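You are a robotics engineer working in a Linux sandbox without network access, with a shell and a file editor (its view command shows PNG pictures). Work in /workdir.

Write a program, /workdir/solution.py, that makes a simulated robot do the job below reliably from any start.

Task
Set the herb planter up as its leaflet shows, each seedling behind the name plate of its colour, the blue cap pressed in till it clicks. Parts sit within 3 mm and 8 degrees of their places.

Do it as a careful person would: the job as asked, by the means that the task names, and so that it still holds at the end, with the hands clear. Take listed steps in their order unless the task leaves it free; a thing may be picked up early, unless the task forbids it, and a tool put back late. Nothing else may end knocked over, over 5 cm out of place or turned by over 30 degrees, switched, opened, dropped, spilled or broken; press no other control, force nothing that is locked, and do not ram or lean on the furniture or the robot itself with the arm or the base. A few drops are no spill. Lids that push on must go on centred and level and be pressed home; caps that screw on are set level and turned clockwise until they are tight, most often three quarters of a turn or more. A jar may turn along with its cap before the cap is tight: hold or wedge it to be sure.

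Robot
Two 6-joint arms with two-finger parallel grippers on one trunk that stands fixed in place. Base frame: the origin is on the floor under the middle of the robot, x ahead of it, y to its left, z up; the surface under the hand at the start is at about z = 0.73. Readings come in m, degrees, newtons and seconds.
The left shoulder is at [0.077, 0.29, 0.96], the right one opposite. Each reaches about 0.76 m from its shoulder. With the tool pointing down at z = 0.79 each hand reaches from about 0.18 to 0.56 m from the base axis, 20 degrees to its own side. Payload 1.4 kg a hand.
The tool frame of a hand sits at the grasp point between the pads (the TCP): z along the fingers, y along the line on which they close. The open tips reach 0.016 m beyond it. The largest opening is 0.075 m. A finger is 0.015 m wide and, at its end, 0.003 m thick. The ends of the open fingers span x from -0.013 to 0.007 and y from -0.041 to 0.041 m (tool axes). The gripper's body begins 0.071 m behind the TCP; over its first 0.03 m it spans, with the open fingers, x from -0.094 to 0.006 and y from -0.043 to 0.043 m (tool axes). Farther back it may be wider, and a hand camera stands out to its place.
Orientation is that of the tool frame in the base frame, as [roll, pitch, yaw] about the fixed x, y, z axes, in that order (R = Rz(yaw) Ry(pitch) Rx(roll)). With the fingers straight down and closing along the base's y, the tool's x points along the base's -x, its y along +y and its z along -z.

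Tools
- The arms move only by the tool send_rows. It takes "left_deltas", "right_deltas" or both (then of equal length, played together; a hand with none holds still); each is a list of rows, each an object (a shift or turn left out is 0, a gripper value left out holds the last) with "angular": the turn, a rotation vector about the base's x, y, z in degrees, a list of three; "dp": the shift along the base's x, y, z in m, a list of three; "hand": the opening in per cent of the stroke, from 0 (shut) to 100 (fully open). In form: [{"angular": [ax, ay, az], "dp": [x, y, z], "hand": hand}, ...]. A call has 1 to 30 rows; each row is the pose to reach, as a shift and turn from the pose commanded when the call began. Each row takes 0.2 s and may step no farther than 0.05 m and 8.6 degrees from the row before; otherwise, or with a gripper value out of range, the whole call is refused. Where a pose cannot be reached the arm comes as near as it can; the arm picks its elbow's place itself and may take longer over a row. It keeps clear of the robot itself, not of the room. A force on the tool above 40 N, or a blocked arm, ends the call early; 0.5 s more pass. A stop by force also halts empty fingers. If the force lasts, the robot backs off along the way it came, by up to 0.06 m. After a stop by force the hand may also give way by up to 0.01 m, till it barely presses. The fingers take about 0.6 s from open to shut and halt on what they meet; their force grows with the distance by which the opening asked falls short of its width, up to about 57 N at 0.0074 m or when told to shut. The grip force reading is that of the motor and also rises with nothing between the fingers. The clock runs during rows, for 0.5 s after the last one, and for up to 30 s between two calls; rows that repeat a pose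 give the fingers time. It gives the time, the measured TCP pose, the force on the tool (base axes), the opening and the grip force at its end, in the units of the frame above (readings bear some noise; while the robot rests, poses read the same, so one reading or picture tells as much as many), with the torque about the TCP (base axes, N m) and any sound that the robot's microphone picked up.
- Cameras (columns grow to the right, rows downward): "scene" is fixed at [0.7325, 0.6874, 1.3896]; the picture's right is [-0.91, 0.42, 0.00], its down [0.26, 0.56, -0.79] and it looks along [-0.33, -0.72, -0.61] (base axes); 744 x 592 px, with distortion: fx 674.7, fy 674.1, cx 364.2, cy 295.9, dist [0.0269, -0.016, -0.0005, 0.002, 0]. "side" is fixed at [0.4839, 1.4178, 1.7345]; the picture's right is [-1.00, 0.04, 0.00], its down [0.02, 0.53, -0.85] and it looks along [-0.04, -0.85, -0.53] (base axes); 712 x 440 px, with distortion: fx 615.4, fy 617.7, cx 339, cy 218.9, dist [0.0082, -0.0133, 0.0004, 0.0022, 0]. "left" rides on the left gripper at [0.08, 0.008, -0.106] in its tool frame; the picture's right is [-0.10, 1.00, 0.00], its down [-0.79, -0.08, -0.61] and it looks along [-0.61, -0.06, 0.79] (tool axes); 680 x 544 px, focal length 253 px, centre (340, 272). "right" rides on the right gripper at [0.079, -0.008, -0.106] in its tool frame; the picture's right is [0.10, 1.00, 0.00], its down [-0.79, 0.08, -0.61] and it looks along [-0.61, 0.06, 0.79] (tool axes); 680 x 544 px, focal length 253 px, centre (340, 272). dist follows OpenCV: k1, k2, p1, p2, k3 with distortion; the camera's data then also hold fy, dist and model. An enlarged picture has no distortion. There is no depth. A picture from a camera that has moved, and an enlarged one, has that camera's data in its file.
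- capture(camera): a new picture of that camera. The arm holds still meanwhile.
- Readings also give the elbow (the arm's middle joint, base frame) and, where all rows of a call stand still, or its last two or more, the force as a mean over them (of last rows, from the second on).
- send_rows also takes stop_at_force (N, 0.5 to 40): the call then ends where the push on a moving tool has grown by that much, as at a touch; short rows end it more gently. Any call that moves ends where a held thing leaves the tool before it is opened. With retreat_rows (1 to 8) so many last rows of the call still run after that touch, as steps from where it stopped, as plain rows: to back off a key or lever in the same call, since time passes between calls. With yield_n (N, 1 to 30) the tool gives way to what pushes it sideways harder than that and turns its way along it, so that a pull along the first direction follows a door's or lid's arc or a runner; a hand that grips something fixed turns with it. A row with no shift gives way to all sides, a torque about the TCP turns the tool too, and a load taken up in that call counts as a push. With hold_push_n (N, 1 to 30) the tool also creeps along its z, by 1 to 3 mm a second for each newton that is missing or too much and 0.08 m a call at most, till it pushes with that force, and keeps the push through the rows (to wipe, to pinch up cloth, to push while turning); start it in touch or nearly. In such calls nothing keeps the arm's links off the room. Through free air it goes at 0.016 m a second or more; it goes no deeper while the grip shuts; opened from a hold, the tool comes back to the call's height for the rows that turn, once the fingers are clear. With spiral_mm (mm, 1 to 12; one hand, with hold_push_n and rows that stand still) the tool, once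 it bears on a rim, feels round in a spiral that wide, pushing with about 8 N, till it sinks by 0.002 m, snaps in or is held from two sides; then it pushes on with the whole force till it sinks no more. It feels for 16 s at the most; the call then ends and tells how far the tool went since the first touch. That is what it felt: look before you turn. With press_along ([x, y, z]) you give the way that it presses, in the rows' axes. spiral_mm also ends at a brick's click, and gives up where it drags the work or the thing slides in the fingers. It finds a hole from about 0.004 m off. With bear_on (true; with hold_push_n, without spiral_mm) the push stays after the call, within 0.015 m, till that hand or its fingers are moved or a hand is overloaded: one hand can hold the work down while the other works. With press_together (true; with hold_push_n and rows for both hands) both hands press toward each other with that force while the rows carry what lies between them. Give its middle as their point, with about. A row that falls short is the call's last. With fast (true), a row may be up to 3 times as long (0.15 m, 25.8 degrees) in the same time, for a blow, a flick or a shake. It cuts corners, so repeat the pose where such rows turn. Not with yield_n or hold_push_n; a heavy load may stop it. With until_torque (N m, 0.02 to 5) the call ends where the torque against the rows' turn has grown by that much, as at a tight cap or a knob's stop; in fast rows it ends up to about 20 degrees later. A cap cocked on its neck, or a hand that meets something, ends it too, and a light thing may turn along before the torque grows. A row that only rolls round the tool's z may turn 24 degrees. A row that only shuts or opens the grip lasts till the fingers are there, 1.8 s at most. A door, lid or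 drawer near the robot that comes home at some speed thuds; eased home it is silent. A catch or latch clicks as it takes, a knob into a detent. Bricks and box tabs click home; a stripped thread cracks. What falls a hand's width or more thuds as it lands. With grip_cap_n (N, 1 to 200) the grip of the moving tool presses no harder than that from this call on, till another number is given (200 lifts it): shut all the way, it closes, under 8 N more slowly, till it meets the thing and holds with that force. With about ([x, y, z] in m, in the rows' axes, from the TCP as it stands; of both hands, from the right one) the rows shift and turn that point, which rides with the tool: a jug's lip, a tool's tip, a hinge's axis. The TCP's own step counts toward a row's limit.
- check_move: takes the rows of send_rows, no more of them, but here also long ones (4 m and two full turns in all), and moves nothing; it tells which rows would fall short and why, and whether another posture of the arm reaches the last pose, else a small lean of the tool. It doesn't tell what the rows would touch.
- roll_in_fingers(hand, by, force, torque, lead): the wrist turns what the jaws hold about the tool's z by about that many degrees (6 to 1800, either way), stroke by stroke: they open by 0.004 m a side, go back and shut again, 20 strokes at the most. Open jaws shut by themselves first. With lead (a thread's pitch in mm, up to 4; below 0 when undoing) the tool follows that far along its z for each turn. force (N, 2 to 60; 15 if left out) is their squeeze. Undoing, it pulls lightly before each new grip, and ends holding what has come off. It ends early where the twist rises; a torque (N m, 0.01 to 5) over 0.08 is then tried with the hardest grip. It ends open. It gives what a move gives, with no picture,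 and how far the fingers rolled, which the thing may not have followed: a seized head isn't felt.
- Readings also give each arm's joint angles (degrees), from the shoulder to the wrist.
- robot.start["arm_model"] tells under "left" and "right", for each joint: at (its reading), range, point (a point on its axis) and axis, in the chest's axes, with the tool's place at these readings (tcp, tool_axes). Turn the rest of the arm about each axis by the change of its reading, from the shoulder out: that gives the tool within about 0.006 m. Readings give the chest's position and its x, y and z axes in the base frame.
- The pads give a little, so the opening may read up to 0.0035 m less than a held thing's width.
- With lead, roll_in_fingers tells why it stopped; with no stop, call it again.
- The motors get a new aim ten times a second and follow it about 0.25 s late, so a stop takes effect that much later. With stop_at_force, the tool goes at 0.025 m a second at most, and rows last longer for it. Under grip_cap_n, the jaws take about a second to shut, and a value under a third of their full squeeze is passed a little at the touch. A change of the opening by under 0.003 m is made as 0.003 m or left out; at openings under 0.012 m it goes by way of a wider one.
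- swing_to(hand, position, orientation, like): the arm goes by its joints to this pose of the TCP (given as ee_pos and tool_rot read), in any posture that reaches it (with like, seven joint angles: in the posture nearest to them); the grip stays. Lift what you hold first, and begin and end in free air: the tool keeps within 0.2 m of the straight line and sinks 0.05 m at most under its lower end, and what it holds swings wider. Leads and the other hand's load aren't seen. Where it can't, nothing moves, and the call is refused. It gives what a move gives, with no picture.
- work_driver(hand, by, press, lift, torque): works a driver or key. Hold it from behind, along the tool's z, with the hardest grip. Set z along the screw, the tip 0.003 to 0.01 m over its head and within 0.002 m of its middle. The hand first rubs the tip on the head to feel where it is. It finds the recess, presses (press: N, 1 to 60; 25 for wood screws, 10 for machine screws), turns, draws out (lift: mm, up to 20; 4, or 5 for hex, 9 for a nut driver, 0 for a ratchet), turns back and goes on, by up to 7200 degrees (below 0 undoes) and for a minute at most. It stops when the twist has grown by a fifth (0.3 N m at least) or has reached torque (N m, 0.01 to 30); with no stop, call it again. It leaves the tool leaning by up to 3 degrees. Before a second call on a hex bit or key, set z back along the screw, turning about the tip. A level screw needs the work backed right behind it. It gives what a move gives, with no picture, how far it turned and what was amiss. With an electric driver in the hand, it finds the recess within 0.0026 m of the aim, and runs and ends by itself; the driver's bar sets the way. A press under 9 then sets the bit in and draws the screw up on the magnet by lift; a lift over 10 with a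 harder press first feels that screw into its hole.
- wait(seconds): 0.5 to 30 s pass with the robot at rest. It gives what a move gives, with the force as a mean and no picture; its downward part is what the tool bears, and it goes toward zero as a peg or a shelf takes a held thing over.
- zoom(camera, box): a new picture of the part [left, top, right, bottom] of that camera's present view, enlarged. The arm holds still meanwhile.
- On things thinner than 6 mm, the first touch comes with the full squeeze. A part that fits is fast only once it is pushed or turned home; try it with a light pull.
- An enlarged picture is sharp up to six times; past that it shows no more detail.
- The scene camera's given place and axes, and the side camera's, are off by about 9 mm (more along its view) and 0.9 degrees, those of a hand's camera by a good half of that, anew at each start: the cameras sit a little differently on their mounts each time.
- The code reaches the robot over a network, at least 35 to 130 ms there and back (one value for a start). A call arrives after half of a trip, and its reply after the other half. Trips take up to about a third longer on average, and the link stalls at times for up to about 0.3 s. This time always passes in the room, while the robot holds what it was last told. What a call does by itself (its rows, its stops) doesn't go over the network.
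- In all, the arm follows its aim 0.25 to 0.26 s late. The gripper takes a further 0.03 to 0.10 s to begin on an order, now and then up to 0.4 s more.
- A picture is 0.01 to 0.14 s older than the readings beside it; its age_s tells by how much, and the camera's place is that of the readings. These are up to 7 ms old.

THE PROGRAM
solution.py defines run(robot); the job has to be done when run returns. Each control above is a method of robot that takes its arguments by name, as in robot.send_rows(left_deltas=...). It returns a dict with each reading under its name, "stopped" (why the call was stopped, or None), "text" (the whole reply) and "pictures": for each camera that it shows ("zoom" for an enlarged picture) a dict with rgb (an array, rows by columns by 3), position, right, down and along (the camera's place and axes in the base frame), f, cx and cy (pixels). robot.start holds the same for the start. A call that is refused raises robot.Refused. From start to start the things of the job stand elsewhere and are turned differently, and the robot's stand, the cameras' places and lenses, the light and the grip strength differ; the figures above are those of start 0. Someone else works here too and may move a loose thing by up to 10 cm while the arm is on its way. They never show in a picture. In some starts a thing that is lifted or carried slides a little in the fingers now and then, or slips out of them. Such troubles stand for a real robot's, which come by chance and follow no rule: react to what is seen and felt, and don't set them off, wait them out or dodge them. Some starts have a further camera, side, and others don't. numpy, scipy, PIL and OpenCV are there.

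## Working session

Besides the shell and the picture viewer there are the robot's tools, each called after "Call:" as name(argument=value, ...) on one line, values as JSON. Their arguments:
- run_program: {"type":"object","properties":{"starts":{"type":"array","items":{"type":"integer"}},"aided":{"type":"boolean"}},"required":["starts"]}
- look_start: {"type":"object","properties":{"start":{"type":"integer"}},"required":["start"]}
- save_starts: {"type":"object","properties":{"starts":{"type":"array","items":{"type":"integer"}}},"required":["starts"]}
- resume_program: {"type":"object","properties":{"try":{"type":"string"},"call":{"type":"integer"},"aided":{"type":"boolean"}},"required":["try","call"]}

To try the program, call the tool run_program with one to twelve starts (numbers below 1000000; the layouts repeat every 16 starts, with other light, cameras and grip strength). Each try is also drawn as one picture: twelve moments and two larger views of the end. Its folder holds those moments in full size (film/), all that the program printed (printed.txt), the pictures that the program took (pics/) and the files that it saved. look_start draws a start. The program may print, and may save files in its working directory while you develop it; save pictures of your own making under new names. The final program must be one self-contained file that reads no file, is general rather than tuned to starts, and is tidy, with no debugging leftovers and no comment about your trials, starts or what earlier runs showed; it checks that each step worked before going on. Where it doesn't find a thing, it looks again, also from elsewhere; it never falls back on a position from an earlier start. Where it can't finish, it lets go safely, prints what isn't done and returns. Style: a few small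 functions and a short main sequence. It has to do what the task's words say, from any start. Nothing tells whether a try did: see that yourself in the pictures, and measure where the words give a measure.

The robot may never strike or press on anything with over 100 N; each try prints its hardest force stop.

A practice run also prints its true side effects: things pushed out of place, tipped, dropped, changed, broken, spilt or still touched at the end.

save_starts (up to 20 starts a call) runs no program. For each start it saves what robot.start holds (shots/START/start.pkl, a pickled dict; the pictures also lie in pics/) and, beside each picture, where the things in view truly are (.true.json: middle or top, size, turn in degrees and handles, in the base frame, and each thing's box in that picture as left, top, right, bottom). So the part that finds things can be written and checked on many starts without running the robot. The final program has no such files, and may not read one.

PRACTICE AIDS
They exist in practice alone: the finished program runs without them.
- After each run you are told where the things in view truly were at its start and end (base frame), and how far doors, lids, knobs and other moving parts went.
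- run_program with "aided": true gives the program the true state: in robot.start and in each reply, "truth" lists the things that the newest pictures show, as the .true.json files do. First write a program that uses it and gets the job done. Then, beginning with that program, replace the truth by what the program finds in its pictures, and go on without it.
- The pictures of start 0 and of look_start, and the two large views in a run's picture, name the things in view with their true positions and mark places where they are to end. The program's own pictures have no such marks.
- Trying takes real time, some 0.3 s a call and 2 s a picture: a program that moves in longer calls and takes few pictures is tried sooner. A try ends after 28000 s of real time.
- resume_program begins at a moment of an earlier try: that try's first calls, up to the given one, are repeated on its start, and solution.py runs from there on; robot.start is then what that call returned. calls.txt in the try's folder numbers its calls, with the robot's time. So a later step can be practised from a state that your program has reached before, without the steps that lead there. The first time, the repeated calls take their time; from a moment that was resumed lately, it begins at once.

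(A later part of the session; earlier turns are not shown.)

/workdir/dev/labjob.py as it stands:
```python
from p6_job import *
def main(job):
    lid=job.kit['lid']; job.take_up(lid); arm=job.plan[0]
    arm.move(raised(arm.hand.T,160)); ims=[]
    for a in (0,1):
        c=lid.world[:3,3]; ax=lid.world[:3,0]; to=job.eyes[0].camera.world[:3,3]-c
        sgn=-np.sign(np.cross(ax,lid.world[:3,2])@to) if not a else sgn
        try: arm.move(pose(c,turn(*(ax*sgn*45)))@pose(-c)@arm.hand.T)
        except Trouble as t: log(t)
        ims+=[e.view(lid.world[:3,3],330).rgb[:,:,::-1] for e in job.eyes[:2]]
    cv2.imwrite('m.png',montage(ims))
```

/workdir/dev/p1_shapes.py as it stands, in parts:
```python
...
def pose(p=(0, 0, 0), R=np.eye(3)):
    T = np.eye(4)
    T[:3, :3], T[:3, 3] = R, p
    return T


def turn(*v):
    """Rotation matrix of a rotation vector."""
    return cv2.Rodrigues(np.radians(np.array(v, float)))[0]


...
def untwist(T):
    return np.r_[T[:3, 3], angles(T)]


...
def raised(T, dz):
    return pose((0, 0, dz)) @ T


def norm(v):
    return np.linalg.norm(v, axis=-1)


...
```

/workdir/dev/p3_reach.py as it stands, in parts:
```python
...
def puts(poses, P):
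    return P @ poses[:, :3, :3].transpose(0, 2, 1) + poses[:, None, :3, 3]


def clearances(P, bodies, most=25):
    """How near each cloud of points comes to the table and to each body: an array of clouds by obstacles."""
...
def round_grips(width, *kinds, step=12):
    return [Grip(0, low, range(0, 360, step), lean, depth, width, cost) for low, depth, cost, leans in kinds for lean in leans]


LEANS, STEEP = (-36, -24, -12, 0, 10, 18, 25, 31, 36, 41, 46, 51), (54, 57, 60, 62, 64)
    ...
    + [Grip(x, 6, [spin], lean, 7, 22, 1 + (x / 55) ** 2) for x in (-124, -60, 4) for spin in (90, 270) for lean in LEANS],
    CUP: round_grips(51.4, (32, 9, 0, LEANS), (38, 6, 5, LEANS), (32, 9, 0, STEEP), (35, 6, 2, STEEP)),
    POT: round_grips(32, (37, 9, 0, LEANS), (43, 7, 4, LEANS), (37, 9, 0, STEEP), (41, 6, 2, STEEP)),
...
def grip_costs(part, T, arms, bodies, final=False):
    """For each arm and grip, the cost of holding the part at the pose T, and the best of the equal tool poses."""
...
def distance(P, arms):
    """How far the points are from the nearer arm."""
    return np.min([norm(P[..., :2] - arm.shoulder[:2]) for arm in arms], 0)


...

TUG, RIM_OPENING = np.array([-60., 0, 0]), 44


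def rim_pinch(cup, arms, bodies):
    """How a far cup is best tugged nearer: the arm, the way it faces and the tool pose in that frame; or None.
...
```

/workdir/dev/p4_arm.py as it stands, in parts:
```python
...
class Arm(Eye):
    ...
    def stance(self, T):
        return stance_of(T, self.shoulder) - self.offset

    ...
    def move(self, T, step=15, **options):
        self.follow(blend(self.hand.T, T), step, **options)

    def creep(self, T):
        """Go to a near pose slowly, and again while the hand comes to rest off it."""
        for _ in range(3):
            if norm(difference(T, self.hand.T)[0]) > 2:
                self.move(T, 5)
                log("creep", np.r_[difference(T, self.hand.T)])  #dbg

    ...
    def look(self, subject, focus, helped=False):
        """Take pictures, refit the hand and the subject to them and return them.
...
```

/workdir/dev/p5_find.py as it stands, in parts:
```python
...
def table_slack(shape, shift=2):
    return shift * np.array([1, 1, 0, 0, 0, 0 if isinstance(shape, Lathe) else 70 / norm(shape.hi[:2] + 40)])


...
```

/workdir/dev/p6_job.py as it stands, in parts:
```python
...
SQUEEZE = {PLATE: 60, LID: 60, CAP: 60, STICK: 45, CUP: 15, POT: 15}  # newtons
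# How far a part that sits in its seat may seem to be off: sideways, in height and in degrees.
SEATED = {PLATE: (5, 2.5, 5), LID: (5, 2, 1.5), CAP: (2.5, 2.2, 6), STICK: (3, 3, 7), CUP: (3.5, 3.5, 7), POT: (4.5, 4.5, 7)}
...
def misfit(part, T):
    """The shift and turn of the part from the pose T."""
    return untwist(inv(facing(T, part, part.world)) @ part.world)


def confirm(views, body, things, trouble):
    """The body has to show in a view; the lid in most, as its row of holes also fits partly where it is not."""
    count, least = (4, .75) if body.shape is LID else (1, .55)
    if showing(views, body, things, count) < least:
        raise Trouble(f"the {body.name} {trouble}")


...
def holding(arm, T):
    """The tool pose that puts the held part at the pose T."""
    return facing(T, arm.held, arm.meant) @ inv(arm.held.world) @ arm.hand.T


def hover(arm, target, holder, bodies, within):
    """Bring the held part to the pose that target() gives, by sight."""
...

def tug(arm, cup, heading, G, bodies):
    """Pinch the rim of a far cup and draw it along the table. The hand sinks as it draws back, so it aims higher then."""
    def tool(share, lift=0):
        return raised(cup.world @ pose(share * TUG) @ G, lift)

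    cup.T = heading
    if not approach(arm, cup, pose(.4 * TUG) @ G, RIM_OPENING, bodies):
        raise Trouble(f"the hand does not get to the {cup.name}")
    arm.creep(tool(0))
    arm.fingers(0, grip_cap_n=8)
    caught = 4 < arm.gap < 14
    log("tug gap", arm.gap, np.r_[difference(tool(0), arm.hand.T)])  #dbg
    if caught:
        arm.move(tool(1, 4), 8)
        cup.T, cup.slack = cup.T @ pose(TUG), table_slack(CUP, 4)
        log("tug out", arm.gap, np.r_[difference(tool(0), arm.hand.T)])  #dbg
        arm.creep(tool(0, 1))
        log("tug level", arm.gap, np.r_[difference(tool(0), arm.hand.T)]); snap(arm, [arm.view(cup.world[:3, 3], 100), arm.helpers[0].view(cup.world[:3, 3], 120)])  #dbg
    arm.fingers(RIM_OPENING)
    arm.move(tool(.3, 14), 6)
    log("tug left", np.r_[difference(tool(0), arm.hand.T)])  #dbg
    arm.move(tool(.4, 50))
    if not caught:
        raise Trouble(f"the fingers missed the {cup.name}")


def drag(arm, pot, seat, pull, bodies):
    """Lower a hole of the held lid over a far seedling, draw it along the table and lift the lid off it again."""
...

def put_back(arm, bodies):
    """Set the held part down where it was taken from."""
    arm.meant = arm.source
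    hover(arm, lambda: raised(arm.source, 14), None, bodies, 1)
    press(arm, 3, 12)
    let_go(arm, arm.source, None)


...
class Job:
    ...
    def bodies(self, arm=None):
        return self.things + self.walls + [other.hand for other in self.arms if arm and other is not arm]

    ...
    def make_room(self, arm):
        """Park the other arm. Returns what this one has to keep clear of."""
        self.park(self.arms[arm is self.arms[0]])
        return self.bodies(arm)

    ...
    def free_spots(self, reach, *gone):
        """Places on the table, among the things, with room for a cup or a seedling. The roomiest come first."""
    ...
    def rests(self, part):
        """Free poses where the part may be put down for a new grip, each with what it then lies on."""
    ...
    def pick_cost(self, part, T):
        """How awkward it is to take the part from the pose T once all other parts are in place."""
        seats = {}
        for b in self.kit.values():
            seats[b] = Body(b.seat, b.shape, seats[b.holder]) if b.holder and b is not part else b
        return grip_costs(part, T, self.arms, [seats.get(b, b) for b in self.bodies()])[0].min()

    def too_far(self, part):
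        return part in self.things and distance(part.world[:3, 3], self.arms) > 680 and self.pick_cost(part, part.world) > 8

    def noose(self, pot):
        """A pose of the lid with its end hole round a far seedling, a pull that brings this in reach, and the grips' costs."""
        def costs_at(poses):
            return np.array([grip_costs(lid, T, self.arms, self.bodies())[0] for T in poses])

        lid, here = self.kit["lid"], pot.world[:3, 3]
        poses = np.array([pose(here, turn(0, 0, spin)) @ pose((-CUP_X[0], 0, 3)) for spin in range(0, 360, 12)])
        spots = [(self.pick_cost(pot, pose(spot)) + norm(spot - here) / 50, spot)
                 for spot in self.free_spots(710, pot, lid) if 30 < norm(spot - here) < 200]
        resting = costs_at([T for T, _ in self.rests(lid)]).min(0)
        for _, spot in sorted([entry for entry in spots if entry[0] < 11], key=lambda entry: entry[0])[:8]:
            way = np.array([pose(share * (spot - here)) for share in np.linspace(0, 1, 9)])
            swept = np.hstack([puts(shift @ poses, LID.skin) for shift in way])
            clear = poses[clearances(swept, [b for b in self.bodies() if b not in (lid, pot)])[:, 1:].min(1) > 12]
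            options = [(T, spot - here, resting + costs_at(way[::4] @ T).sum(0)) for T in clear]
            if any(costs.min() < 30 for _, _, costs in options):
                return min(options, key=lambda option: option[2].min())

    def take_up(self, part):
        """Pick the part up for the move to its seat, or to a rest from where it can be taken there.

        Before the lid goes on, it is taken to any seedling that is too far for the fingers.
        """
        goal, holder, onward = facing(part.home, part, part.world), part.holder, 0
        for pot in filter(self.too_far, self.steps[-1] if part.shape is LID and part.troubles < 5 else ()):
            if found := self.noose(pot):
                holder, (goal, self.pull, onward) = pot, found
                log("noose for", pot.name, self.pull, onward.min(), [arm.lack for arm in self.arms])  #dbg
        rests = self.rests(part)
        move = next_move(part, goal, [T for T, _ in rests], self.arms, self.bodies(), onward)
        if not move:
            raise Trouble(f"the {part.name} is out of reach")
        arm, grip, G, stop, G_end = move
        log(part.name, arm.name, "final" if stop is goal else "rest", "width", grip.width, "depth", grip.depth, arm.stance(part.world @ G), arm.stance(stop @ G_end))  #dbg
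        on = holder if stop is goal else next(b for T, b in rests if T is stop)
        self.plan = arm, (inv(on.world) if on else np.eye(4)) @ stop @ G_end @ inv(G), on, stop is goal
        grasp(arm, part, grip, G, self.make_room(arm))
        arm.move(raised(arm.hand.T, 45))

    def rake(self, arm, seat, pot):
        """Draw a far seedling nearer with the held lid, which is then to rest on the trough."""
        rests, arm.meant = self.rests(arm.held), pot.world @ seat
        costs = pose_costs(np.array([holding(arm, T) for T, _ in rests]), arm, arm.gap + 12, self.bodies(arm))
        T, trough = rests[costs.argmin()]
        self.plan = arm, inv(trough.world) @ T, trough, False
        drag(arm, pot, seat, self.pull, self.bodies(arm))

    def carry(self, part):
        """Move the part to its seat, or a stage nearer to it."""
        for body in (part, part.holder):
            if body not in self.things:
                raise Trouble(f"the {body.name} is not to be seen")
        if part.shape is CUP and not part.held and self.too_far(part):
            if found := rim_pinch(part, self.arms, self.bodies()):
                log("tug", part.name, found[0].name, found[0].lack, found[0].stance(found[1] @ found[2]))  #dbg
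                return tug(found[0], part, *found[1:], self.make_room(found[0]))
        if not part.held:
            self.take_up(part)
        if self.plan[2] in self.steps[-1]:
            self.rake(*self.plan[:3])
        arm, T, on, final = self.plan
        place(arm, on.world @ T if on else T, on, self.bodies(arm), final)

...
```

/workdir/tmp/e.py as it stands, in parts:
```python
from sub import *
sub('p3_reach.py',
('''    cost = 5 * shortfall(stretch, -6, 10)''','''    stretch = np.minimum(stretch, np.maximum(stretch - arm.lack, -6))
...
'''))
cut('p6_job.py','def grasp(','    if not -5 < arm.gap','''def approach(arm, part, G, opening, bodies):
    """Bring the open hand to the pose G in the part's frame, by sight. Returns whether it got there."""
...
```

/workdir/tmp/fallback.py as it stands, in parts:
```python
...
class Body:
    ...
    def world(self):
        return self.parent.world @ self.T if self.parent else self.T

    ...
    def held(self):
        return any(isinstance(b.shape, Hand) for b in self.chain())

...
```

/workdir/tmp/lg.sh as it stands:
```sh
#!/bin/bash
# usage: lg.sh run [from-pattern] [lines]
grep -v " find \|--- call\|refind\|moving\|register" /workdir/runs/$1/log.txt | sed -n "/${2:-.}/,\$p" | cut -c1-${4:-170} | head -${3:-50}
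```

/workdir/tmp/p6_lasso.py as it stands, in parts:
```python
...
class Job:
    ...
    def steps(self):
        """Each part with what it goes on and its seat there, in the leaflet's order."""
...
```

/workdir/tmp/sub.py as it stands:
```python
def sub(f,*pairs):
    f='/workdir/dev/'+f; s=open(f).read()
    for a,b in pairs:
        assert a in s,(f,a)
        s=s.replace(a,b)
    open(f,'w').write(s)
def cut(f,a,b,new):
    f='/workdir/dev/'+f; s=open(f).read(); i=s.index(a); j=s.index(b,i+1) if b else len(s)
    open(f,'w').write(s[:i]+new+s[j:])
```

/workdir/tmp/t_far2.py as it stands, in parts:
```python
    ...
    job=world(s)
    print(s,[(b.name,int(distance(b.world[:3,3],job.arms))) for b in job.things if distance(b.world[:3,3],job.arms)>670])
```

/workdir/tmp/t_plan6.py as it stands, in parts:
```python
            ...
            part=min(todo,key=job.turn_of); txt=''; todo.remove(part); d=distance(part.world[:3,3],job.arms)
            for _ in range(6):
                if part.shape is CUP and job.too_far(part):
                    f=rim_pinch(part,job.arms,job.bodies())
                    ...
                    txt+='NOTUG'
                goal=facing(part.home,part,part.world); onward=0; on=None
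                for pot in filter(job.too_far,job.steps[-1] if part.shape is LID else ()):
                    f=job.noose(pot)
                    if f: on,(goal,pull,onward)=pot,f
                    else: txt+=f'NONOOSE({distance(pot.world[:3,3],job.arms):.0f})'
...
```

View /workdir/runs/050_start207/m.png

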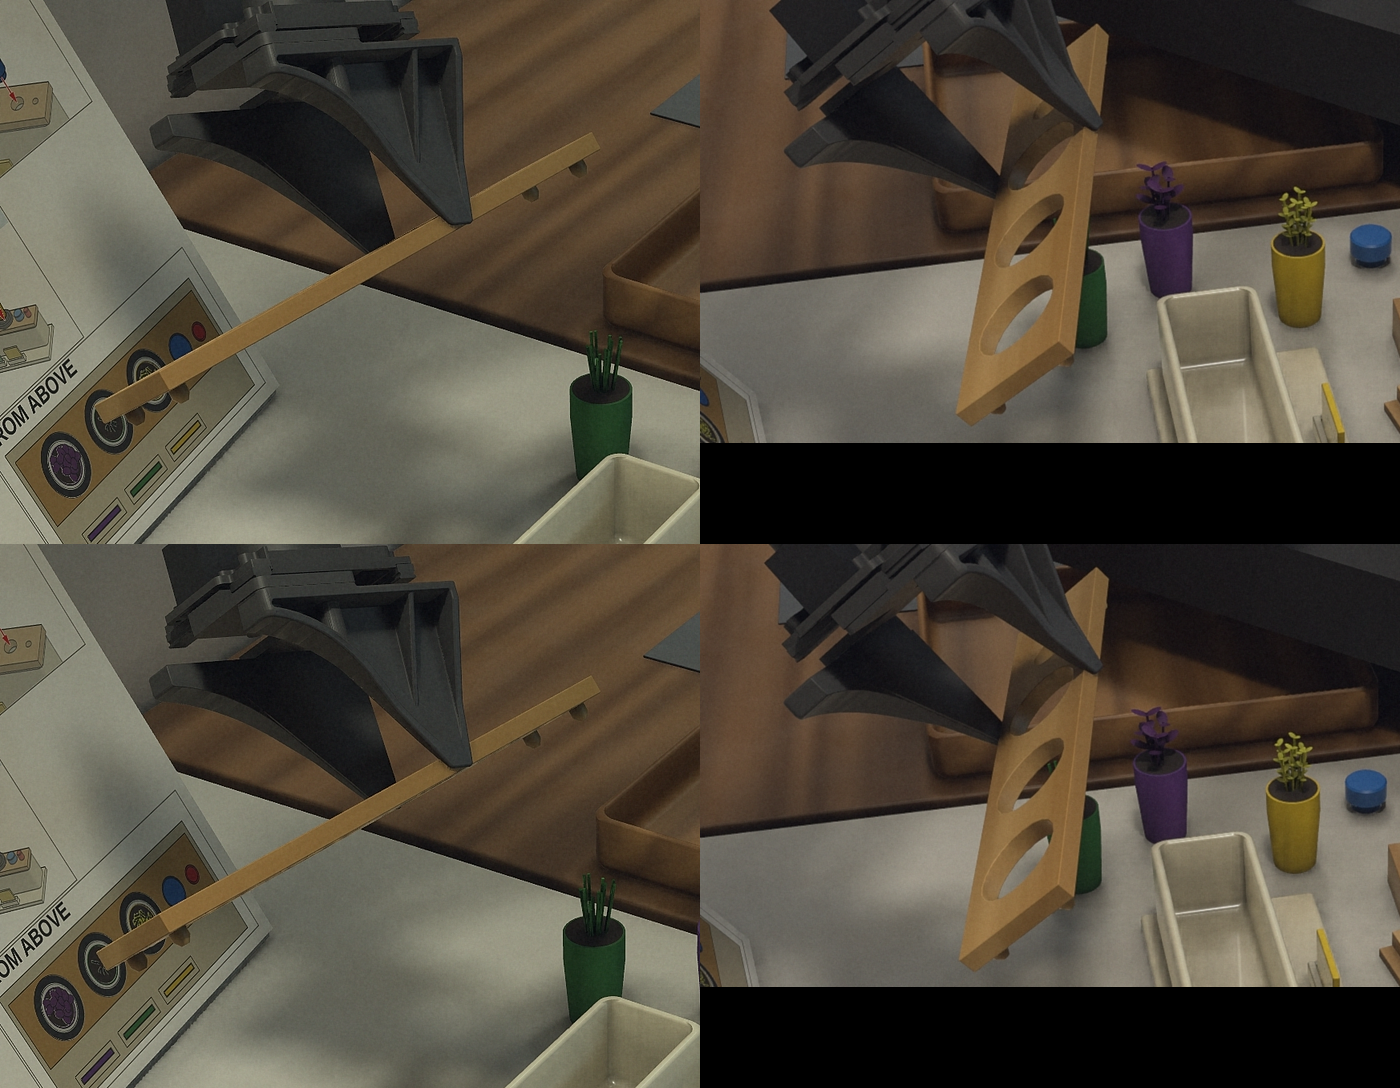

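```bash
cd /workdir/tmp; mkdir -p bak2; cp ../dev/p*.py bak2/; python3 - <<'E'
from sub import *
cut('p3_reach.py','\n\nTUG, RIM_OPENING',None,'')
sub('p3_reach.py',("CUP: round_grips(51.4, (32, 9, 0, LEANS), (38, 6, 5, LEANS), (32, 9, 0, STEEP), (35, 6, 2, STEEP)),",
 "CUP: round_grips(51.4, (32, 9, 0, LEANS), (38, 6, 5, LEANS), (32, 9, 0, STEEP), (35, 6, 2, STEEP), (37, 2, 20, (65, 67))),"))
cut('p6_job.py','def tug(arm','def put_back','''def drag(arm, part, catch, pull, bodies):
    """Lower the held lid to its catch on a far part, draw that along the table and lift the lid off it again."""
    def lid(lift=0):
        return raised(part.world @ catch, lift)

    clear = part.shape.hi[2] - catch[2, 3] + 10
    hover(arm, lambda: lid(clear), part, bodies, 1.5)
    arm.move(holding(arm, lid()), 10)
    for _ in range(3):
        arm.creep(holding(arm, lid()))
        arm.look(part, part.world[:3, 3], helped=True)
        off = put(inv(part.world) @ arm.held.world @ inv(catch), np.zeros(3))
        log("noose", off, misfit(arm.held, lid()), untwist(arm.held.parent.T))  #dbg
        if norm(off[:2]) < 6 and off[2] < 3.5:
            arm.move(holding(arm, pose(pull + 7 * pull / norm(pull)) @ lid(4)), 10)
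            part.T, part.slack = pose(pull) @ part.T, table_slack(part.shape, 5)
            arm.look(part, part.world[:3, 3], helped=True)
            log("pulled", misfit(arm.held, lid()), untwist(arm.held.parent.T))  #dbg
            arm.move(holding(arm, lid(4)), 5)
            log("centred", misfit(arm.held, lid()))  #dbg
            break
    arm.move(holding(arm, lid(clear + 10)), 10)
    confirm(arm.look(part, part.world[:3, 3], helped=True), part, arm.things, "is not where it was drawn to")
    log("drawn", part.T[:3, 3])  #dbg


''')
sub('p6_job.py',
("# How far a part that sits","""# Where the lid lies to draw a part along its x: with its end hole round a seedling, or on a cup with two pegs behind it.
CATCHES = {POT: [pose((-CUP_X[0], 0, 8))], CUP: [pose((99, 0, 35), turn(0, 0, spin)) for spin in (0, 180)]}
# How far a part that sits"""),
("""        if part.shape is CUP and not part.held and self.too_far(part):
            if found := rim_pinch(part, self.arms, self.bodies()):
                log("tug", part.name, found[0].name, found[0].lack, found[0].stance(found[1] @ found[2]))  #dbg
                return tug(found[0], part, *found[1:], self.make_room(found[0]))
""",""),
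("if self.plan[2] in self.steps[-1]:","if self.plan[2] and self.plan[2].shape in CATCHES:"),
('''    def rake(self, arm, seat, pot):
        """Draw a far seedling nearer with the held lid, which is then to rest on the trough."""
        rests, arm.meant = self.rests(arm.held), pot.world @ seat''','''    def rake(self, arm, catch, far):
        """Draw a far part nearer with the held lid, which is then to rest on the trough."""
        rests, arm.meant = self.rests(arm.held), far.world @ catch'''),
("drag(arm, pot, seat, self.pull, self.bodies(arm))","drag(arm, far, catch, self.pull, self.bodies(arm))"),
("it is taken to any seedling that","it is taken to any cup or seedling that"),
("""        for pot in filter(self.too_far, self.steps[-1] if part.shape is LID and part.troubles < 5 else ()):
            if found := self.noose(pot):
                holder, (goal, self.pull, onward) = pot, found
                log("noose for", pot.name, self.pull, onward.min(), [arm.lack for arm in self.arms])  #dbg
""","""        for far in filter(self.too_far, self.things if part.shape is LID and part.troubles < 5 else ()):
            if found := self.plan_drag(far):
                holder, (goal, self.pull, onward) = far, found
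                log("noose for", far.name, self.pull, onward.min(), [arm.lack for arm in self.arms])  #dbg
                break
"""),
("return part in self.things and distance(part.world[:3, 3], self.arms) > 680","return part.shape in CATCHES and distance(part.world[:3, 3], self.arms) > 680"))
cut('p6_job.py','    def noose(self','    def take_up','''    def plan_drag(self, far):
        """A pose of the lid that catches a far part, a pull that brings this within reach, and the lid's grip costs."""
        def costs_at(poses):
            return np.array([grip_costs(lid, T, self.arms, self.bodies())[0] for T in poses])

        lid, here = self.kit["lid"], far.world[:3, 3]
        poses = np.array([pose(here, turn(0, 0, spin)) @ catch for spin in range(0, 360, 12) for catch in CATCHES[far.shape]])
        pulls = [(self.pick_cost(far, pose(spot)) + norm(spot - here) / 50, spot - here)
                 for spot in self.free_spots(710, far, lid) if 30 < norm(spot - here) < 200]
        resting = costs_at([T for T, _ in self.rests(lid)]).min(0)
        for _, pull in sorted([entry for entry in pulls if entry[0] < 11], key=lambda entry: entry[0])[:20]:
            way = np.array([pose(share * pull) for share in np.linspace(0, 1, 9)])
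            swept = np.hstack([puts(shift @ poses, LID.skin) for shift in way])
            fine = clearances(swept, [b for b in self.bodies() if b not in (lid, far)])[:, 1:].min(1) > 12
            fine &= (far.shape is POT) | ((poses[:, :2, 3] - here[:2]) @ pull[:2] > 92 * norm(pull))
            options = [(T, pull, resting + costs_at(way[::4] @ T).sum(0)) for T in poses[fine]]
            if any(costs.min() < 30 for _, _, costs in options):
                return min(options, key=lambda option: option[2].min())

''')
s=open('t_plan6.py').read()
i=s.index("                if part.shape is CUP and job.too_far(part):"); j=s.index("                goal=facing")
s=s[:i]+s[j:]
s=s.replace("job.steps[-1] if","job.things if").replace("job.noose(pot)","job.plan_drag(pot)").replace("if f: on,(goal,pull,onward)=pot,f","if f: on,(goal,pull,onward)=pot,f; break").replace("range(6)","range(10)")
open('t_plan6.py','w').write(s)
E
rm ../dev/labjob.py; python3 t_plan6.py a 13 5 3 & python3 t_plan6.py b 15 6 ; wait
```

```text
15 r l l | rNOOSE(746 pull[-63. -29.] x46 c6)r | r | r | l l l | l r r | 25s
6 l r l | r | r | r | r l l(730 d6 p116 s9) | r l r | 5s
13 l r l | rrNOOSE(742 pull[-57. -29.] x45 c3)r | r | r | l l r | l r r | 35s
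5 l r r | rlNOOSE(753 pull[-116.   92.] x111 c14)rr | r | r | l l l | r r l | 28s
3 l l l | l | r | l | l l l | r r r(731 d6 p116 s9) | 4s
```

Call:
resume_program(try="045_start207", call=199)

```text
start 207: the program ran to its end; ended at 695 s after 525 calls; force stops 0; side effects: none; picture: runs/051_start207/film.png
truly, at the start (base frame, m): planter lid middle [0.593, -0.086, 0.738], turned -144.0 degrees; growing cup middle [0.541, 0.181, 0.752], turned 42.0 degrees; basil seedling middle [0.32, -0.204, 0.772], turned -107.0 degrees; basil name plate middle [0.355, 0.014, 0.754], turned -126.0 degrees; growing cup middle [0.773, 0.079, 0.752], turned -21.0 degrees; chives seedling middle [0.388, -0.218, 0.772], turned 148.0 degrees; chives name plate middle [0.442, 0.136, 0.754], turned -126.0 degrees; growing cup middle [0.606, 0.213, 0.752], turned 44.0 degrees; thyme seedling middle [0.301, -0.119, 0.772], turned -156.0 degrees; thyme name plate middle [0.398, 0.075, 0.754], turned -126.0 degrees; dipstick middle [0.288, -0.032, 0.77], turned -137.0 degrees; filler cap middle [0.225, -0.115, 0.74], turned -26.0 degrees; dipstick block middle [0.288, -0.032, 0.744], turned -137.0 degrees; label rack middle [0.398, 0.075, 0.738], turned -126.0 degrees; planter trough middle [0.464, -0.025, 0.761], turned -135.0 degrees; wooden tray middle [0.17, -0.339, 0.747], turned -135.0 degrees
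truly, at the end (base frame, m): planter lid middle [0.474, -0.036, 0.793], turned -135.0 degrees; growing cup middle [0.493, -0.017, 0.787], turned 16.0 degrees; basil seedling middle [0.539, 0.028, 0.811], turned -83.0 degrees; basil name plate middle [0.501, 0.068, 0.756], turned -136.0 degrees; growing cup middle [0.448, -0.062, 0.787], turned -76.0 degrees; chives seedling middle [0.494, -0.017, 0.811], turned 176.0 degrees; chives name plate middle [0.455, 0.022, 0.756], turned -135.0 degrees; growing cup middle [0.538, 0.029, 0.787], turned 44.0 degrees; thyme seedling middle [0.449, -0.061, 0.811], turned -156.0 degrees; thyme name plate middle [0.411, -0.023, 0.756], turned -135.0 degrees; dipstick middle [0.393, -0.118, 0.783], turned -149.0 degrees; filler cap middle [0.413, -0.097, 0.804], turned -87.0 degrees; wooden tray middle [0.17, -0.339, 0.747], turned -135.0 degrees; label rack middle [0.399, 0.075, 0.738], turned -125.0 degrees; dipstick block middle [0.29, -0.031, 0.744], turned -137.0 degrees; planter trough middle [0.464, -0.026, 0.761], turned -135.0 degrees
The planter is set up.
```

```bash
cd /workdir; tmp/lg.sh 051_start207 "." 36 200; grep -n "call.* lid" runs/045_start205/log.txt
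```

```text
[0 15s] noose for cup 3 [-46.9 -12.   -0. ] 6.24 [np.float64(0.7826327244687832), 0]
[0 20s] lid right final width 58 depth 7 [ 16.3 431.8 -69.8 130.2 -15.4 -12.6] [ 23.8 565.  -34.8 129.2  -9.6  -7.7]
[1 41s] pick 2 1.02 [ 3.4 -3.3 43.6 -1.1  0.1  0.1] [ 0.3  6.3 -2.   1.3  0.9 -0.6]
[2 44s] pick 2 1.00 [ 2.   0.6 -1.1  0.   0.1 -0.4] [ 0.3  6.7 -2.8  1.3  0.9 -0.3]
[2 48s] held 57.00 1.03 [-0.2 -0.6 -0.  -0.2  0.  -0.1]
[3 62s] hover [-4.  -0.6 17.   0.1  0.2  0.2] 0.91 [ 99.  95. 107. 107. 104.] [-0.4 -0.4  0.4 -0.2 -0.  -0.2]
[4 70s] hover [ 2.9 -0.2 -2.2 -0.1 -1.  -0.4] 0.88 [ 95.  99. 110. 109. 104.] [-0.4 -0.3  0.4 -0.2 -0.  -0.3]
[5 79s] hover [ 0.7 -0.3 -1.3 -0.2 -0.5  0. ] 0.90 [ 97.  98. 109. 107. 105.] [-0.4 -0.4  0.3 -0.2 -0.  -0.2]
[6 87s] noose [ 1.6 -0.2  2.5] [-0.9  1.2  1.7  0.1  0.5  0.1] [-0.4 -0.5  0.3 -0.2 -0.  -0.1]
[7 96s] pulled [5.1 0.2 0.5 0.2 0.8 0.8] [-0.4 -0.5  0.3 -0.2 -0.  -0.2]
[7 99s] centred [ 0.8 -0.5  7.3  0.3 -0.1  0.1]
[8 107s] drawn [728.9  70.  730. ]
[9 119s] hover [-2.1 -2.1 22.6 -0.4 -0.6 -1.1] 1.05 [102. 104. 105. 107. 109.] [-0.3 -0.5  0.3  0.   0.   0.1]
[10 130s] hover [ 0.5 -0.6 -0.8 -0.3 -0.1  0.1] 1.07 [102. 105. 105. 108. 109.] [-0.4 -0.3  0.5 -0.  -0.   0.1]
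[10 132s] lower 0.00 [ 0.6 -0.   0.7  0.3 -0.3  0.1]
[11 138s] placed [104. 106. 109. 107. 109.] [ 0.1  0.3 -0.  -0.   0.   0.1]
[11 139s] lid right final width 58 depth 7 [ 29.3 472.5  22.  173.2  -9.6 -55.1] [ 31.2 462.   22.  169.2  -3.7 -13.4]
[12 145s] pick 2 0.98 [-0.5  1.5 51.1  1.3 -0.1 -0.1] [ 0.4  2.5 -2.7  0.7  1.3  0.3]
[13 150s] pick 2 1.00 [ 0.7 -2.9 -0.2 -1.  -0.1 -0.1] [ 0.5  4.  -3.3  0.9  1.4  0.3]
[14 154s] pick 2 0.99 [-0.6 -0.3 -1.  -0.1  0.3  0. ] [ 0.5  4.2 -3.2  1.   1.5  0.2]
[14 159s] held 57.00 1.03 [-0.3  1.2 -0.2  0.2 -0.   0.1]
[15 171s] hover [ 2.9  0.4 16.  -0.  -0.4  0.3] 1.17 [ 95.  96. 103. 104. 105.] [-0.2  1.2 -0.3  0.4  0.   0. ]
[16 181s] hover [-1.6 -0.3  4.4  0.   0.5 -0.3] 1.18 [102. 101. 105. 103. 103.] [-0.2  1.2 -0.3  0.4  0.   0. ]
[16 190s] realign [105. 102.  96.]
[17 191s] hover [-0.2  0.4 -0.5  0.2 -0.1 -0.1] 1.19 [100. 104. 103.  95. 104.] [-0.2  1.2 -0.4  0.4  0.1  0. ]
[17 194s] press 4 {} [ 0.   0.1  0.  -0.  -0.2 -0. ] [1.9, 0.7, 6.0] 
[17 194s] lower 0.00 [ 0.1 -0.   0.2 -0.1  0.2 -0. ]
[18 203s] placed [107. 107. 104. 107. 107.] [-0.1  0.4 -0.1  0.   0.1 -0. ]
[18 203s] cap right final width 27 depth 6 [ 53.8 278.6 -33.4 178.8  -1.1 -35.8] [ 29.7 449.8  30.5 178.7  -1.1   0.2]
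[19 209s] pick 2 0.93 [ 0.8 -3.9 49.9 -0.1 -0.4 -0.3] [-0.3  2.6 -3.8  0.8  1.4 -0.7]
[20 214s] pick 2 0.96 [ 1.3  0.5 -0.3 -0.  -0.2  0.1] [-0.6  3.8 -4.8  0.7  1.4 -1. ]
[20 218s] held 25.50 0.90 [ 0.2 -1.5  0.1  0.  -0.  -0.6]
[21 233s] hover [-6.6  0.1 19.9 -0.3 -0.  -0.5] 1.04 [96. 98. 91. 96. 98.] [-0.3 -1.5  1.3  0.1  0.3 -0.6]
[22 245s] hover [ 0.2 -0.3 -1.5  0.1  0.3 -0.2] 1.04 [103. 102. 102. 105.  92.] [-0.4 -1.4  1.6 -0.1 -0.  -0.6]
[22 250s] press 4 {} [-0.  -0.5  0.3  0.2  0.4  0. ] [-1.3, -0.1, 6.9] 
[22 253s] press 14 {} [-0.3 -0.7 -1.8  0.2  0.4  0. ] [2.9, 2.7, 15.2] heard: snap
81:[21 292s] --- call 183 lid
93:[26 352s] --- call 224 lid
```

```bash
cd /workdir; rm -f dev/resume.txt dev/labjob.py dev/limit.txt
```

```text
(no output)
```

Call:
run_program(starts=[221,223,213,200,199,198])

```text
start 221: the program ran to its end; ended at 874 s after 858 calls; force stops 0; side effects: none; picture: runs/052_start221/film.png
truly, at the start (base frame, m): planter lid middle [0.585, -0.151, 0.738], turned 36.0 degrees; growing cup middle [0.599, 0.225, 0.752], turned -54.0 degrees; basil seedling middle [0.317, -0.216, 0.772], turned -138.0 degrees; basil name plate middle [0.366, 0.035, 0.754], turned -137.0 degrees; growing cup middle [0.695, 0.111, 0.752], turned -116.0 degrees; chives seedling middle [0.368, -0.192, 0.772], turned -148.0 degrees; chives name plate middle [0.475, 0.138, 0.754], turned -137.0 degrees; growing cup middle [0.747, 0.019, 0.752], turned 21.0 degrees; thyme seedling middle [0.319, -0.135, 0.772], turned -150.0 degrees; thyme name plate middle [0.421, 0.087, 0.754], turned -137.0 degrees; dipstick middle [0.272, -0.048, 0.77], turned -130.0 degrees; filler cap middle [0.246, -0.138, 0.74], turned -155.0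 degrees; dipstick block middle [0.272, -0.048, 0.744], turned -130.0 degrees; planter trough middle [0.464, -0.026, 0.761], turned -135.0 degrees; wooden tray middle [0.17, -0.339, 0.747], turned -135.0 degrees; label rack middle [0.421, 0.087, 0.738], turned -137.0 degrees
truly, at the end (base frame, m): planter lid middle [0.474, -0.036, 0.793], turned -135.0 degrees; growing cup middle [0.494, -0.016, 0.787], turned -78.0 degrees; basil seedling middle [0.539, 0.03, 0.811], turned -102.0 degrees; basil name plate middle [0.501, 0.068, 0.756], turned -136.0 degrees; growing cup middle [0.449, -0.061, 0.787], turned -116.0 degrees; chives seedling middle [0.495, -0.016, 0.811], turned -137.0 degrees; chives name plate middle [0.455, 0.022, 0.756], turned -135.0 degrees; growing cup middle [0.539, 0.03, 0.787], turned 8.0 degrees; thyme seedling middle [0.449, -0.061, 0.811], turned -150.0 degrees; thyme name plate middle [0.411, -0.023, 0.756], turned -135.0 degrees; dipstick middle [0.393, -0.118, 0.783], turned -141.0 degrees; filler cap middle [0.413, -0.097, 0.804], turned 145.0 degrees; wooden tray middle [0.17, -0.339, 0.747], turned -135.0 degrees; label rack middle [0.421, 0.086, 0.738], turned -137.0 degrees; dipstick block middle [0.275, -0.044, 0.744], turned -131.0 degrees; planter trough middle [0.464, -0.026, 0.761], turned -135.0 degrees
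The planter is set up.

start 223: the program ran to its end; ended at 721 s after 743 calls; force stops 0; side effects: none; picture: runs/052_start223/film.png
truly, at the start (base frame, m): planter lid middle [0.593, -0.086, 0.738], turned -144.0 degrees; growing cup middle [0.541, 0.181, 0.752], turned 42.0 degrees; basil seedling middle [0.32, -0.205, 0.772], turned -107.0 degrees; basil name plate middle [0.355, 0.014, 0.754], turned -126.0 degrees; growing cup middle [0.773, 0.079, 0.752], turned -21.0 degrees; chives seedling middle [0.388, -0.218, 0.772], turned 148.0 degrees; chives name plate middle [0.442, 0.136, 0.754], turned -126.0 degrees; growing cup middle [0.606, 0.213, 0.752], turned 44.0 degrees; thyme seedling middle [0.301, -0.119, 0.772], turned -156.0 degrees; thyme name plate middle [0.398, 0.075, 0.754], turned -126.0 degrees; dipstick middle [0.288, -0.032, 0.77], turned -137.0 degrees; filler cap middle [0.225, -0.115, 0.74], turned -26.0 degrees; dipstick block middle [0.288, -0.032, 0.744], turned -137.0 degrees; label rack middle [0.398, 0.075, 0.738], turned -126.0 degrees; planter trough middle [0.464, -0.026, 0.761], turned -135.0 degrees; wooden tray middle [0.17, -0.339, 0.747], turned -135.0 degrees
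truly, at the end (base frame, m): planter lid middle [0.473, -0.035, 0.793], turned -135.0 degrees; growing cup middle [0.447, -0.061, 0.787], turned 41.0 degrees; basil seedling middle [0.537, 0.029, 0.811], turned -71.0 degrees; basil name plate middle [0.501, 0.068, 0.756], turned -136.0 degrees; growing cup middle [0.538, 0.03, 0.787], turned 17.0 degrees; chives seedling middle [0.493, -0.016, 0.811], turned 173.0 degrees; chives name plate middle [0.455, 0.022, 0.756], turned -135.0 degrees; growing cup middle [0.493, -0.016, 0.787], turned 44.0 degrees; thyme seedling middle [0.448, -0.061, 0.811], turned -155.0 degrees; thyme name plate middle [0.41, -0.022, 0.756], turned -135.0 degrees; dipstick middle [0.391, -0.117, 0.783], turned -149.0 degrees; filler cap middle [0.412, -0.096, 0.804], turned -87.0 degrees; wooden tray middle [0.17, -0.339, 0.747], turned -135.0 degrees; label rack middle [0.4, 0.074, 0.738], turned -126.0 degrees; dipstick block middle [0.29, -0.031, 0.744], turned -137.0 degrees; planter trough middle [0.464, -0.026, 0.761], turned -135.0 degrees
The planter is set up.

start 213: the program ran to its end; ended at 984 s after 726 calls; force stops 0; side effects: none; picture: runs/052_start213/film.png
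truly, at the start (base frame, m): planter lid middle [0.488, 0.14, 0.738], turned -136.0 degrees; growing cup middle [0.32, -0.002, 0.752], turned -160.0 degrees; basil seedling middle [0.702, -0.198, 0.772], turned -37.0 degrees; basil name plate middle [0.509, -0.192, 0.754], turned -41.0 degrees; growing cup middle [0.48, 0.243, 0.752], turned -37.0 degrees; chives seedling middle [0.786, -0.102, 0.772], turned -20.0 degrees; chives name plate middle [0.396, -0.093, 0.754], turned -41.0 degrees; growing cup middle [0.359, 0.132, 0.752], turned 147.0 degrees; thyme seedling middle [0.656, -0.238, 0.772], turned -130.0 degrees; thyme name plate middle [0.453, -0.143, 0.754], turned -41.0 degrees; dipstick middle [0.546, -0.275, 0.77], turned -62.0 degrees; filler cap middle [0.622, -0.324, 0.74], turned -32.0 degrees; plum jar middle [0.223, 0.159, 0.753], turned -63.0 degrees; lemon jar middle [0.283, 0.219, 0.753], turned -45.0 degrees; label rack middle [0.453, -0.143, 0.738], turned -41.0 degrees; cherry jar middle [0.163, 0.219, 0.753], turned -72.0 degrees
truly, at the end (base frame, m): planter lid middle [0.563, -0.058, 0.798], turned 21.0 degrees; growing cup middle [0.32, -0.002, 0.752], turned -160.0 degrees; basil seedling middle [0.702, -0.198, 0.772], turned -37.0 degrees; basil name plate middle [0.463, -0.029, 0.756], turned -45.0 degrees; growing cup middle [0.454, 0.285, 0.752], turned -77.0 degrees; chives seedling middle [0.673, -0.008, 0.773], turned -13.0 degrees; chives name plate middle [0.508, -0.076, 0.756], turned -45.0 degrees; growing cup middle [0.359, 0.132, 0.752], turned 147.0 degrees; thyme seedling middle [0.656, -0.238, 0.772], turned -130.0 degrees; thyme name plate middle [0.553, -0.12, 0.756], turned -45.0 degrees; dipstick middle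 [0.546, -0.275, 0.77], turned -62.0 degrees; filler cap middle [0.622, -0.324, 0.74], turned -32.0 degrees; lemon jar middle [0.283, 0.219, 0.753], turned -45.0 degrees; plum jar middle [0.223, 0.159, 0.753], turned -63.0 degrees; fig jar middle [0.343, 0.279, 0.753], turned -27.0 degrees; apricot jar middle [0.223, 0.279, 0.753], turned -54.0 degrees
Looking again, as the lid sits askew in the fingers.
Looking again, as the lid does not show clearly where it was put.
Looking again, as the lid is not where it was.
Looking again, as the lid is not where it was.
Looking again, as the lid is not where it was.
Looking again, as the lid is not where it was.
Looking again, as the lid is not where it was.
Looking again, as the lid is not where it was.
Not seen in place: chives plate, lid, cap, dipstick, cup 1, cup 2, cup 3, basil seedling, chives seedling, thyme seedling.

start 200: the program ran to its end; ended at 632 s after 641 calls; force stops 0; side effects: none; picture: runs/052_start200/film.png
truly, at the start (base frame, m): planter lid middle [0.622, 0.107, 0.738], turned -82.0 degrees; growing cup middle [0.515, 0.141, 0.752], turned 13.0 degrees; basil seedling middle [0.449, -0.3, 0.772], turned -111.0 degrees; basil name plate middle [0.334, -0.078, 0.754], turned -79.0 degrees; growing cup middle [0.42, 0.126, 0.752], turned 52.0 degrees; chives seedling middle [0.572, -0.258, 0.772], turned 139.0 degrees; chives name plate middle [0.305, 0.069, 0.754], turned -79.0 degrees; growing cup middle [0.621, -0.174, 0.752], turned -74.0 degrees; thyme seedling middle [0.395, -0.29, 0.772], turned -90.0 degrees; thyme name plate middle [0.32, -0.004, 0.754], turned -79.0 degrees; dipstick middle [0.294, -0.194, 0.77], turned -87.0 degrees; filler cap middle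 [0.304, -0.29, 0.74], turned -75.0 degrees; dipstick block middle [0.294, -0.194, 0.744], turned -87.0 degrees; plum jar middle [0.37, 0.305, 0.753], turned -108.0 degrees; label rack middle [0.32, -0.004, 0.738], turned -79.0 degrees; planter trough middle [0.446, -0.09, 0.761], turned -90.0 degrees
truly, at the end (base frame, m): planter lid middle [0.46, -0.091, 0.793], turned -90.0 degrees; growing cup middle [0.461, -0.127, 0.787], turned -11.0 degrees; basil seedling middle [0.461, 0.002, 0.811], turned -74.0 degrees; basil name plate middle [0.406, 0.002, 0.756], turned -90.0 degrees; growing cup middle [0.46, -0.063, 0.787], turned 89.0 degrees; chives seedling middle [0.461, -0.064, 0.811], turned 175.0 degrees; chives name plate middle [0.406, -0.063, 0.756], turned -90.0 degrees; growing cup middle [0.46, 0.001, 0.787], turned -26.0 degrees; thyme seedling middle [0.46, -0.127, 0.811], turned -78.0 degrees; thyme name plate middle [0.407, -0.127, 0.756], turned -90.0 degrees; dipstick middle [0.46, -0.207, 0.783], turned -27.0 degrees; filler cap middle [0.46, -0.177, 0.804], turned 4.0 degrees; plum jar middle [0.37, 0.305, 0.753], turned -108.0 degrees; cherry jar middle [0.37, 0.39, 0.753], turned -117.0 degrees; lemon jar middle [0.455, 0.305, 0.753], turned -90.0 degrees; apricot jar middle [0.455, 0.39, 0.753], turned -99.0 degrees
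The planter is set up.

start 199: the program ran to its end; ended at 648 s after 649 calls; force stops 0; side effects: none; picture: runs/052_start199/film.png
truly, at the start (base frame, m): planter lid middle [0.646, -0.062, 0.738], turned 89.0 degrees; growing cup middle [0.475, 0.21, 0.752], turned 129.0 degrees; basil seedling middle [0.492, -0.219, 0.772], turned -115.0 degrees; basil name plate middle [0.336, -0.005, 0.754], turned -81.0 degrees; growing cup middle [0.569, 0.176, 0.752], turned 0.0 degrees; chives seedling middle [0.577, -0.16, 0.772], turned 90.0 degrees; chives name plate middle [0.312, 0.143, 0.754], turned -81.0 degrees; growing cup middle [0.494, 0.303, 0.752], turned 16.0 degrees; thyme seedling middle [0.402, -0.17, 0.772], turned -99.0 degrees; thyme name plate middle [0.324, 0.069, 0.754], turned -81.0 degrees; dipstick middle [0.299, -0.096, 0.77], turned -67.0 degrees; filler cap middle [0.382, -0.241, 0.74], turned -48.0 degrees; dipstick block middle [0.299, -0.096, 0.744], turned -67.0 degrees; label rack middle [0.324, 0.069, 0.738], turned -81.0 degrees; planter trough middle [0.446, 0.01, 0.761], turned -90.0 degrees; plum jar middle [0.37, 0.405, 0.753], turned -108.0 degrees
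truly, at the end (base frame, m): planter lid middle [0.46, 0.01, 0.793], turned -90.0 degrees; growing cup middle [0.46, -0.026, 0.787], turned 108.0 degrees; basil seedling middle [0.461, 0.101, 0.811], turned -79.0 degrees; basil name plate middle [0.406, 0.102, 0.756], turned -90.0 degrees; growing cup middle [0.461, 0.102, 0.787], turned -72.0 degrees; chives seedling middle [0.462, 0.039, 0.811], turned 127.0 degrees; chives name plate middle [0.406, 0.038, 0.756], turned -91.0 degrees; growing cup middle [0.461, 0.039, 0.787], turned -70.0 degrees; thyme seedling middle [0.462, -0.026, 0.811], turned -75.0 degrees; thyme name plate middle [0.407, -0.027, 0.756], turned -90.0 degrees; dipstick middle [0.46, -0.106, 0.783], turned -6.0 degrees; filler cap middle [0.46, -0.076, 0.804], turned -84.0 degrees; plum jar middle [0.37, 0.405, 0.753], turned -108.0 degrees; lemon jar middle [0.455, 0.405, 0.753], turned -90.0 degrees; cherry jar middle [0.37, 0.49, 0.753], turned -117.0 degrees; wooden tray middle [0.46, -0.42, 0.747], turned -90.0 degrees
The planter is set up.

start 198: the program ran to its end; ended at 643 s after 632 calls; force stops 0; side effects: none; picture: runs/052_start198/film.png
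truly, at the start (base frame, m): planter lid middle [0.552, -0.113, 0.738], turned -135.0 degrees; growing cup middle [0.648, 0.101, 0.752], turned -77.0 degrees; basil seedling middle [0.354, -0.185, 0.772], turned -158.0 degrees; basil name plate middle [0.347, 0.024, 0.754], turned -136.0 degrees; growing cup middle [0.737, 0.028, 0.752], turned 91.0 degrees; chives seedling middle [0.471, -0.287, 0.772], turned -118.0 degrees; chives name plate middle [0.455, 0.128, 0.754], turned -136.0 degrees; growing cup middle [0.61, -0.162, 0.752], turned 64.0 degrees; thyme seedling middle [0.257, -0.15, 0.772], turned 76.0 degrees; thyme name plate middle [0.401, 0.076, 0.754], turned -136.0 degrees; dipstick middle [0.27, -0.032, 0.77], turned -129.0 degrees; filler cap middle [0.2, -0.069, 0.74], turned -115.0 degrees; dipstick block middle [0.27, -0.032, 0.744], turned -129.0 degrees; label rack middle [0.401, 0.076, 0.738], turned -136.0 degrees; planter trough middle [0.464, -0.026, 0.761], turned -135.0 degrees; wooden tray middle [0.17, -0.339, 0.747], turned -135.0 degrees
truly, at the end (base frame, m): planter lid middle [0.474, -0.036, 0.793], turned -135.0 degrees; growing cup middle [0.494, -0.017, 0.787], turned -65.0 degrees; basil seedling middle [0.539, 0.029, 0.811], turned -125.0 degrees; basil name plate middle [0.501, 0.068, 0.756], turned -135.0 degrees; growing cup middle [0.449, -0.062, 0.787], turned 44.0 degrees; chives seedling middle [0.495, -0.017, 0.811], turned -83.0 degrees; chives name plate middle [0.455, 0.022, 0.756], turned -135.0 degrees; growing cup middle [0.539, 0.029, 0.787], turned 99.0 degrees; thyme seedling middle [0.448, -0.061, 0.811], turned 52.0 degrees; thyme name plate middle [0.411, -0.023, 0.756], turned -135.0 degrees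; dipstick middle [0.392, -0.117, 0.783], turned -140.0 degrees; filler cap middle [0.413, -0.097, 0.804], turned 178.0 degrees; wooden tray middle [0.17, -0.339, 0.747], turned -135.0 degrees; label rack middle [0.401, 0.076, 0.738], turned -135.0 degrees; dipstick block middle [0.271, -0.031, 0.744], turned -129.0 degrees; planter trough middle [0.464, -0.026, 0.761], turned -135.0 degrees
The planter is set up.
```

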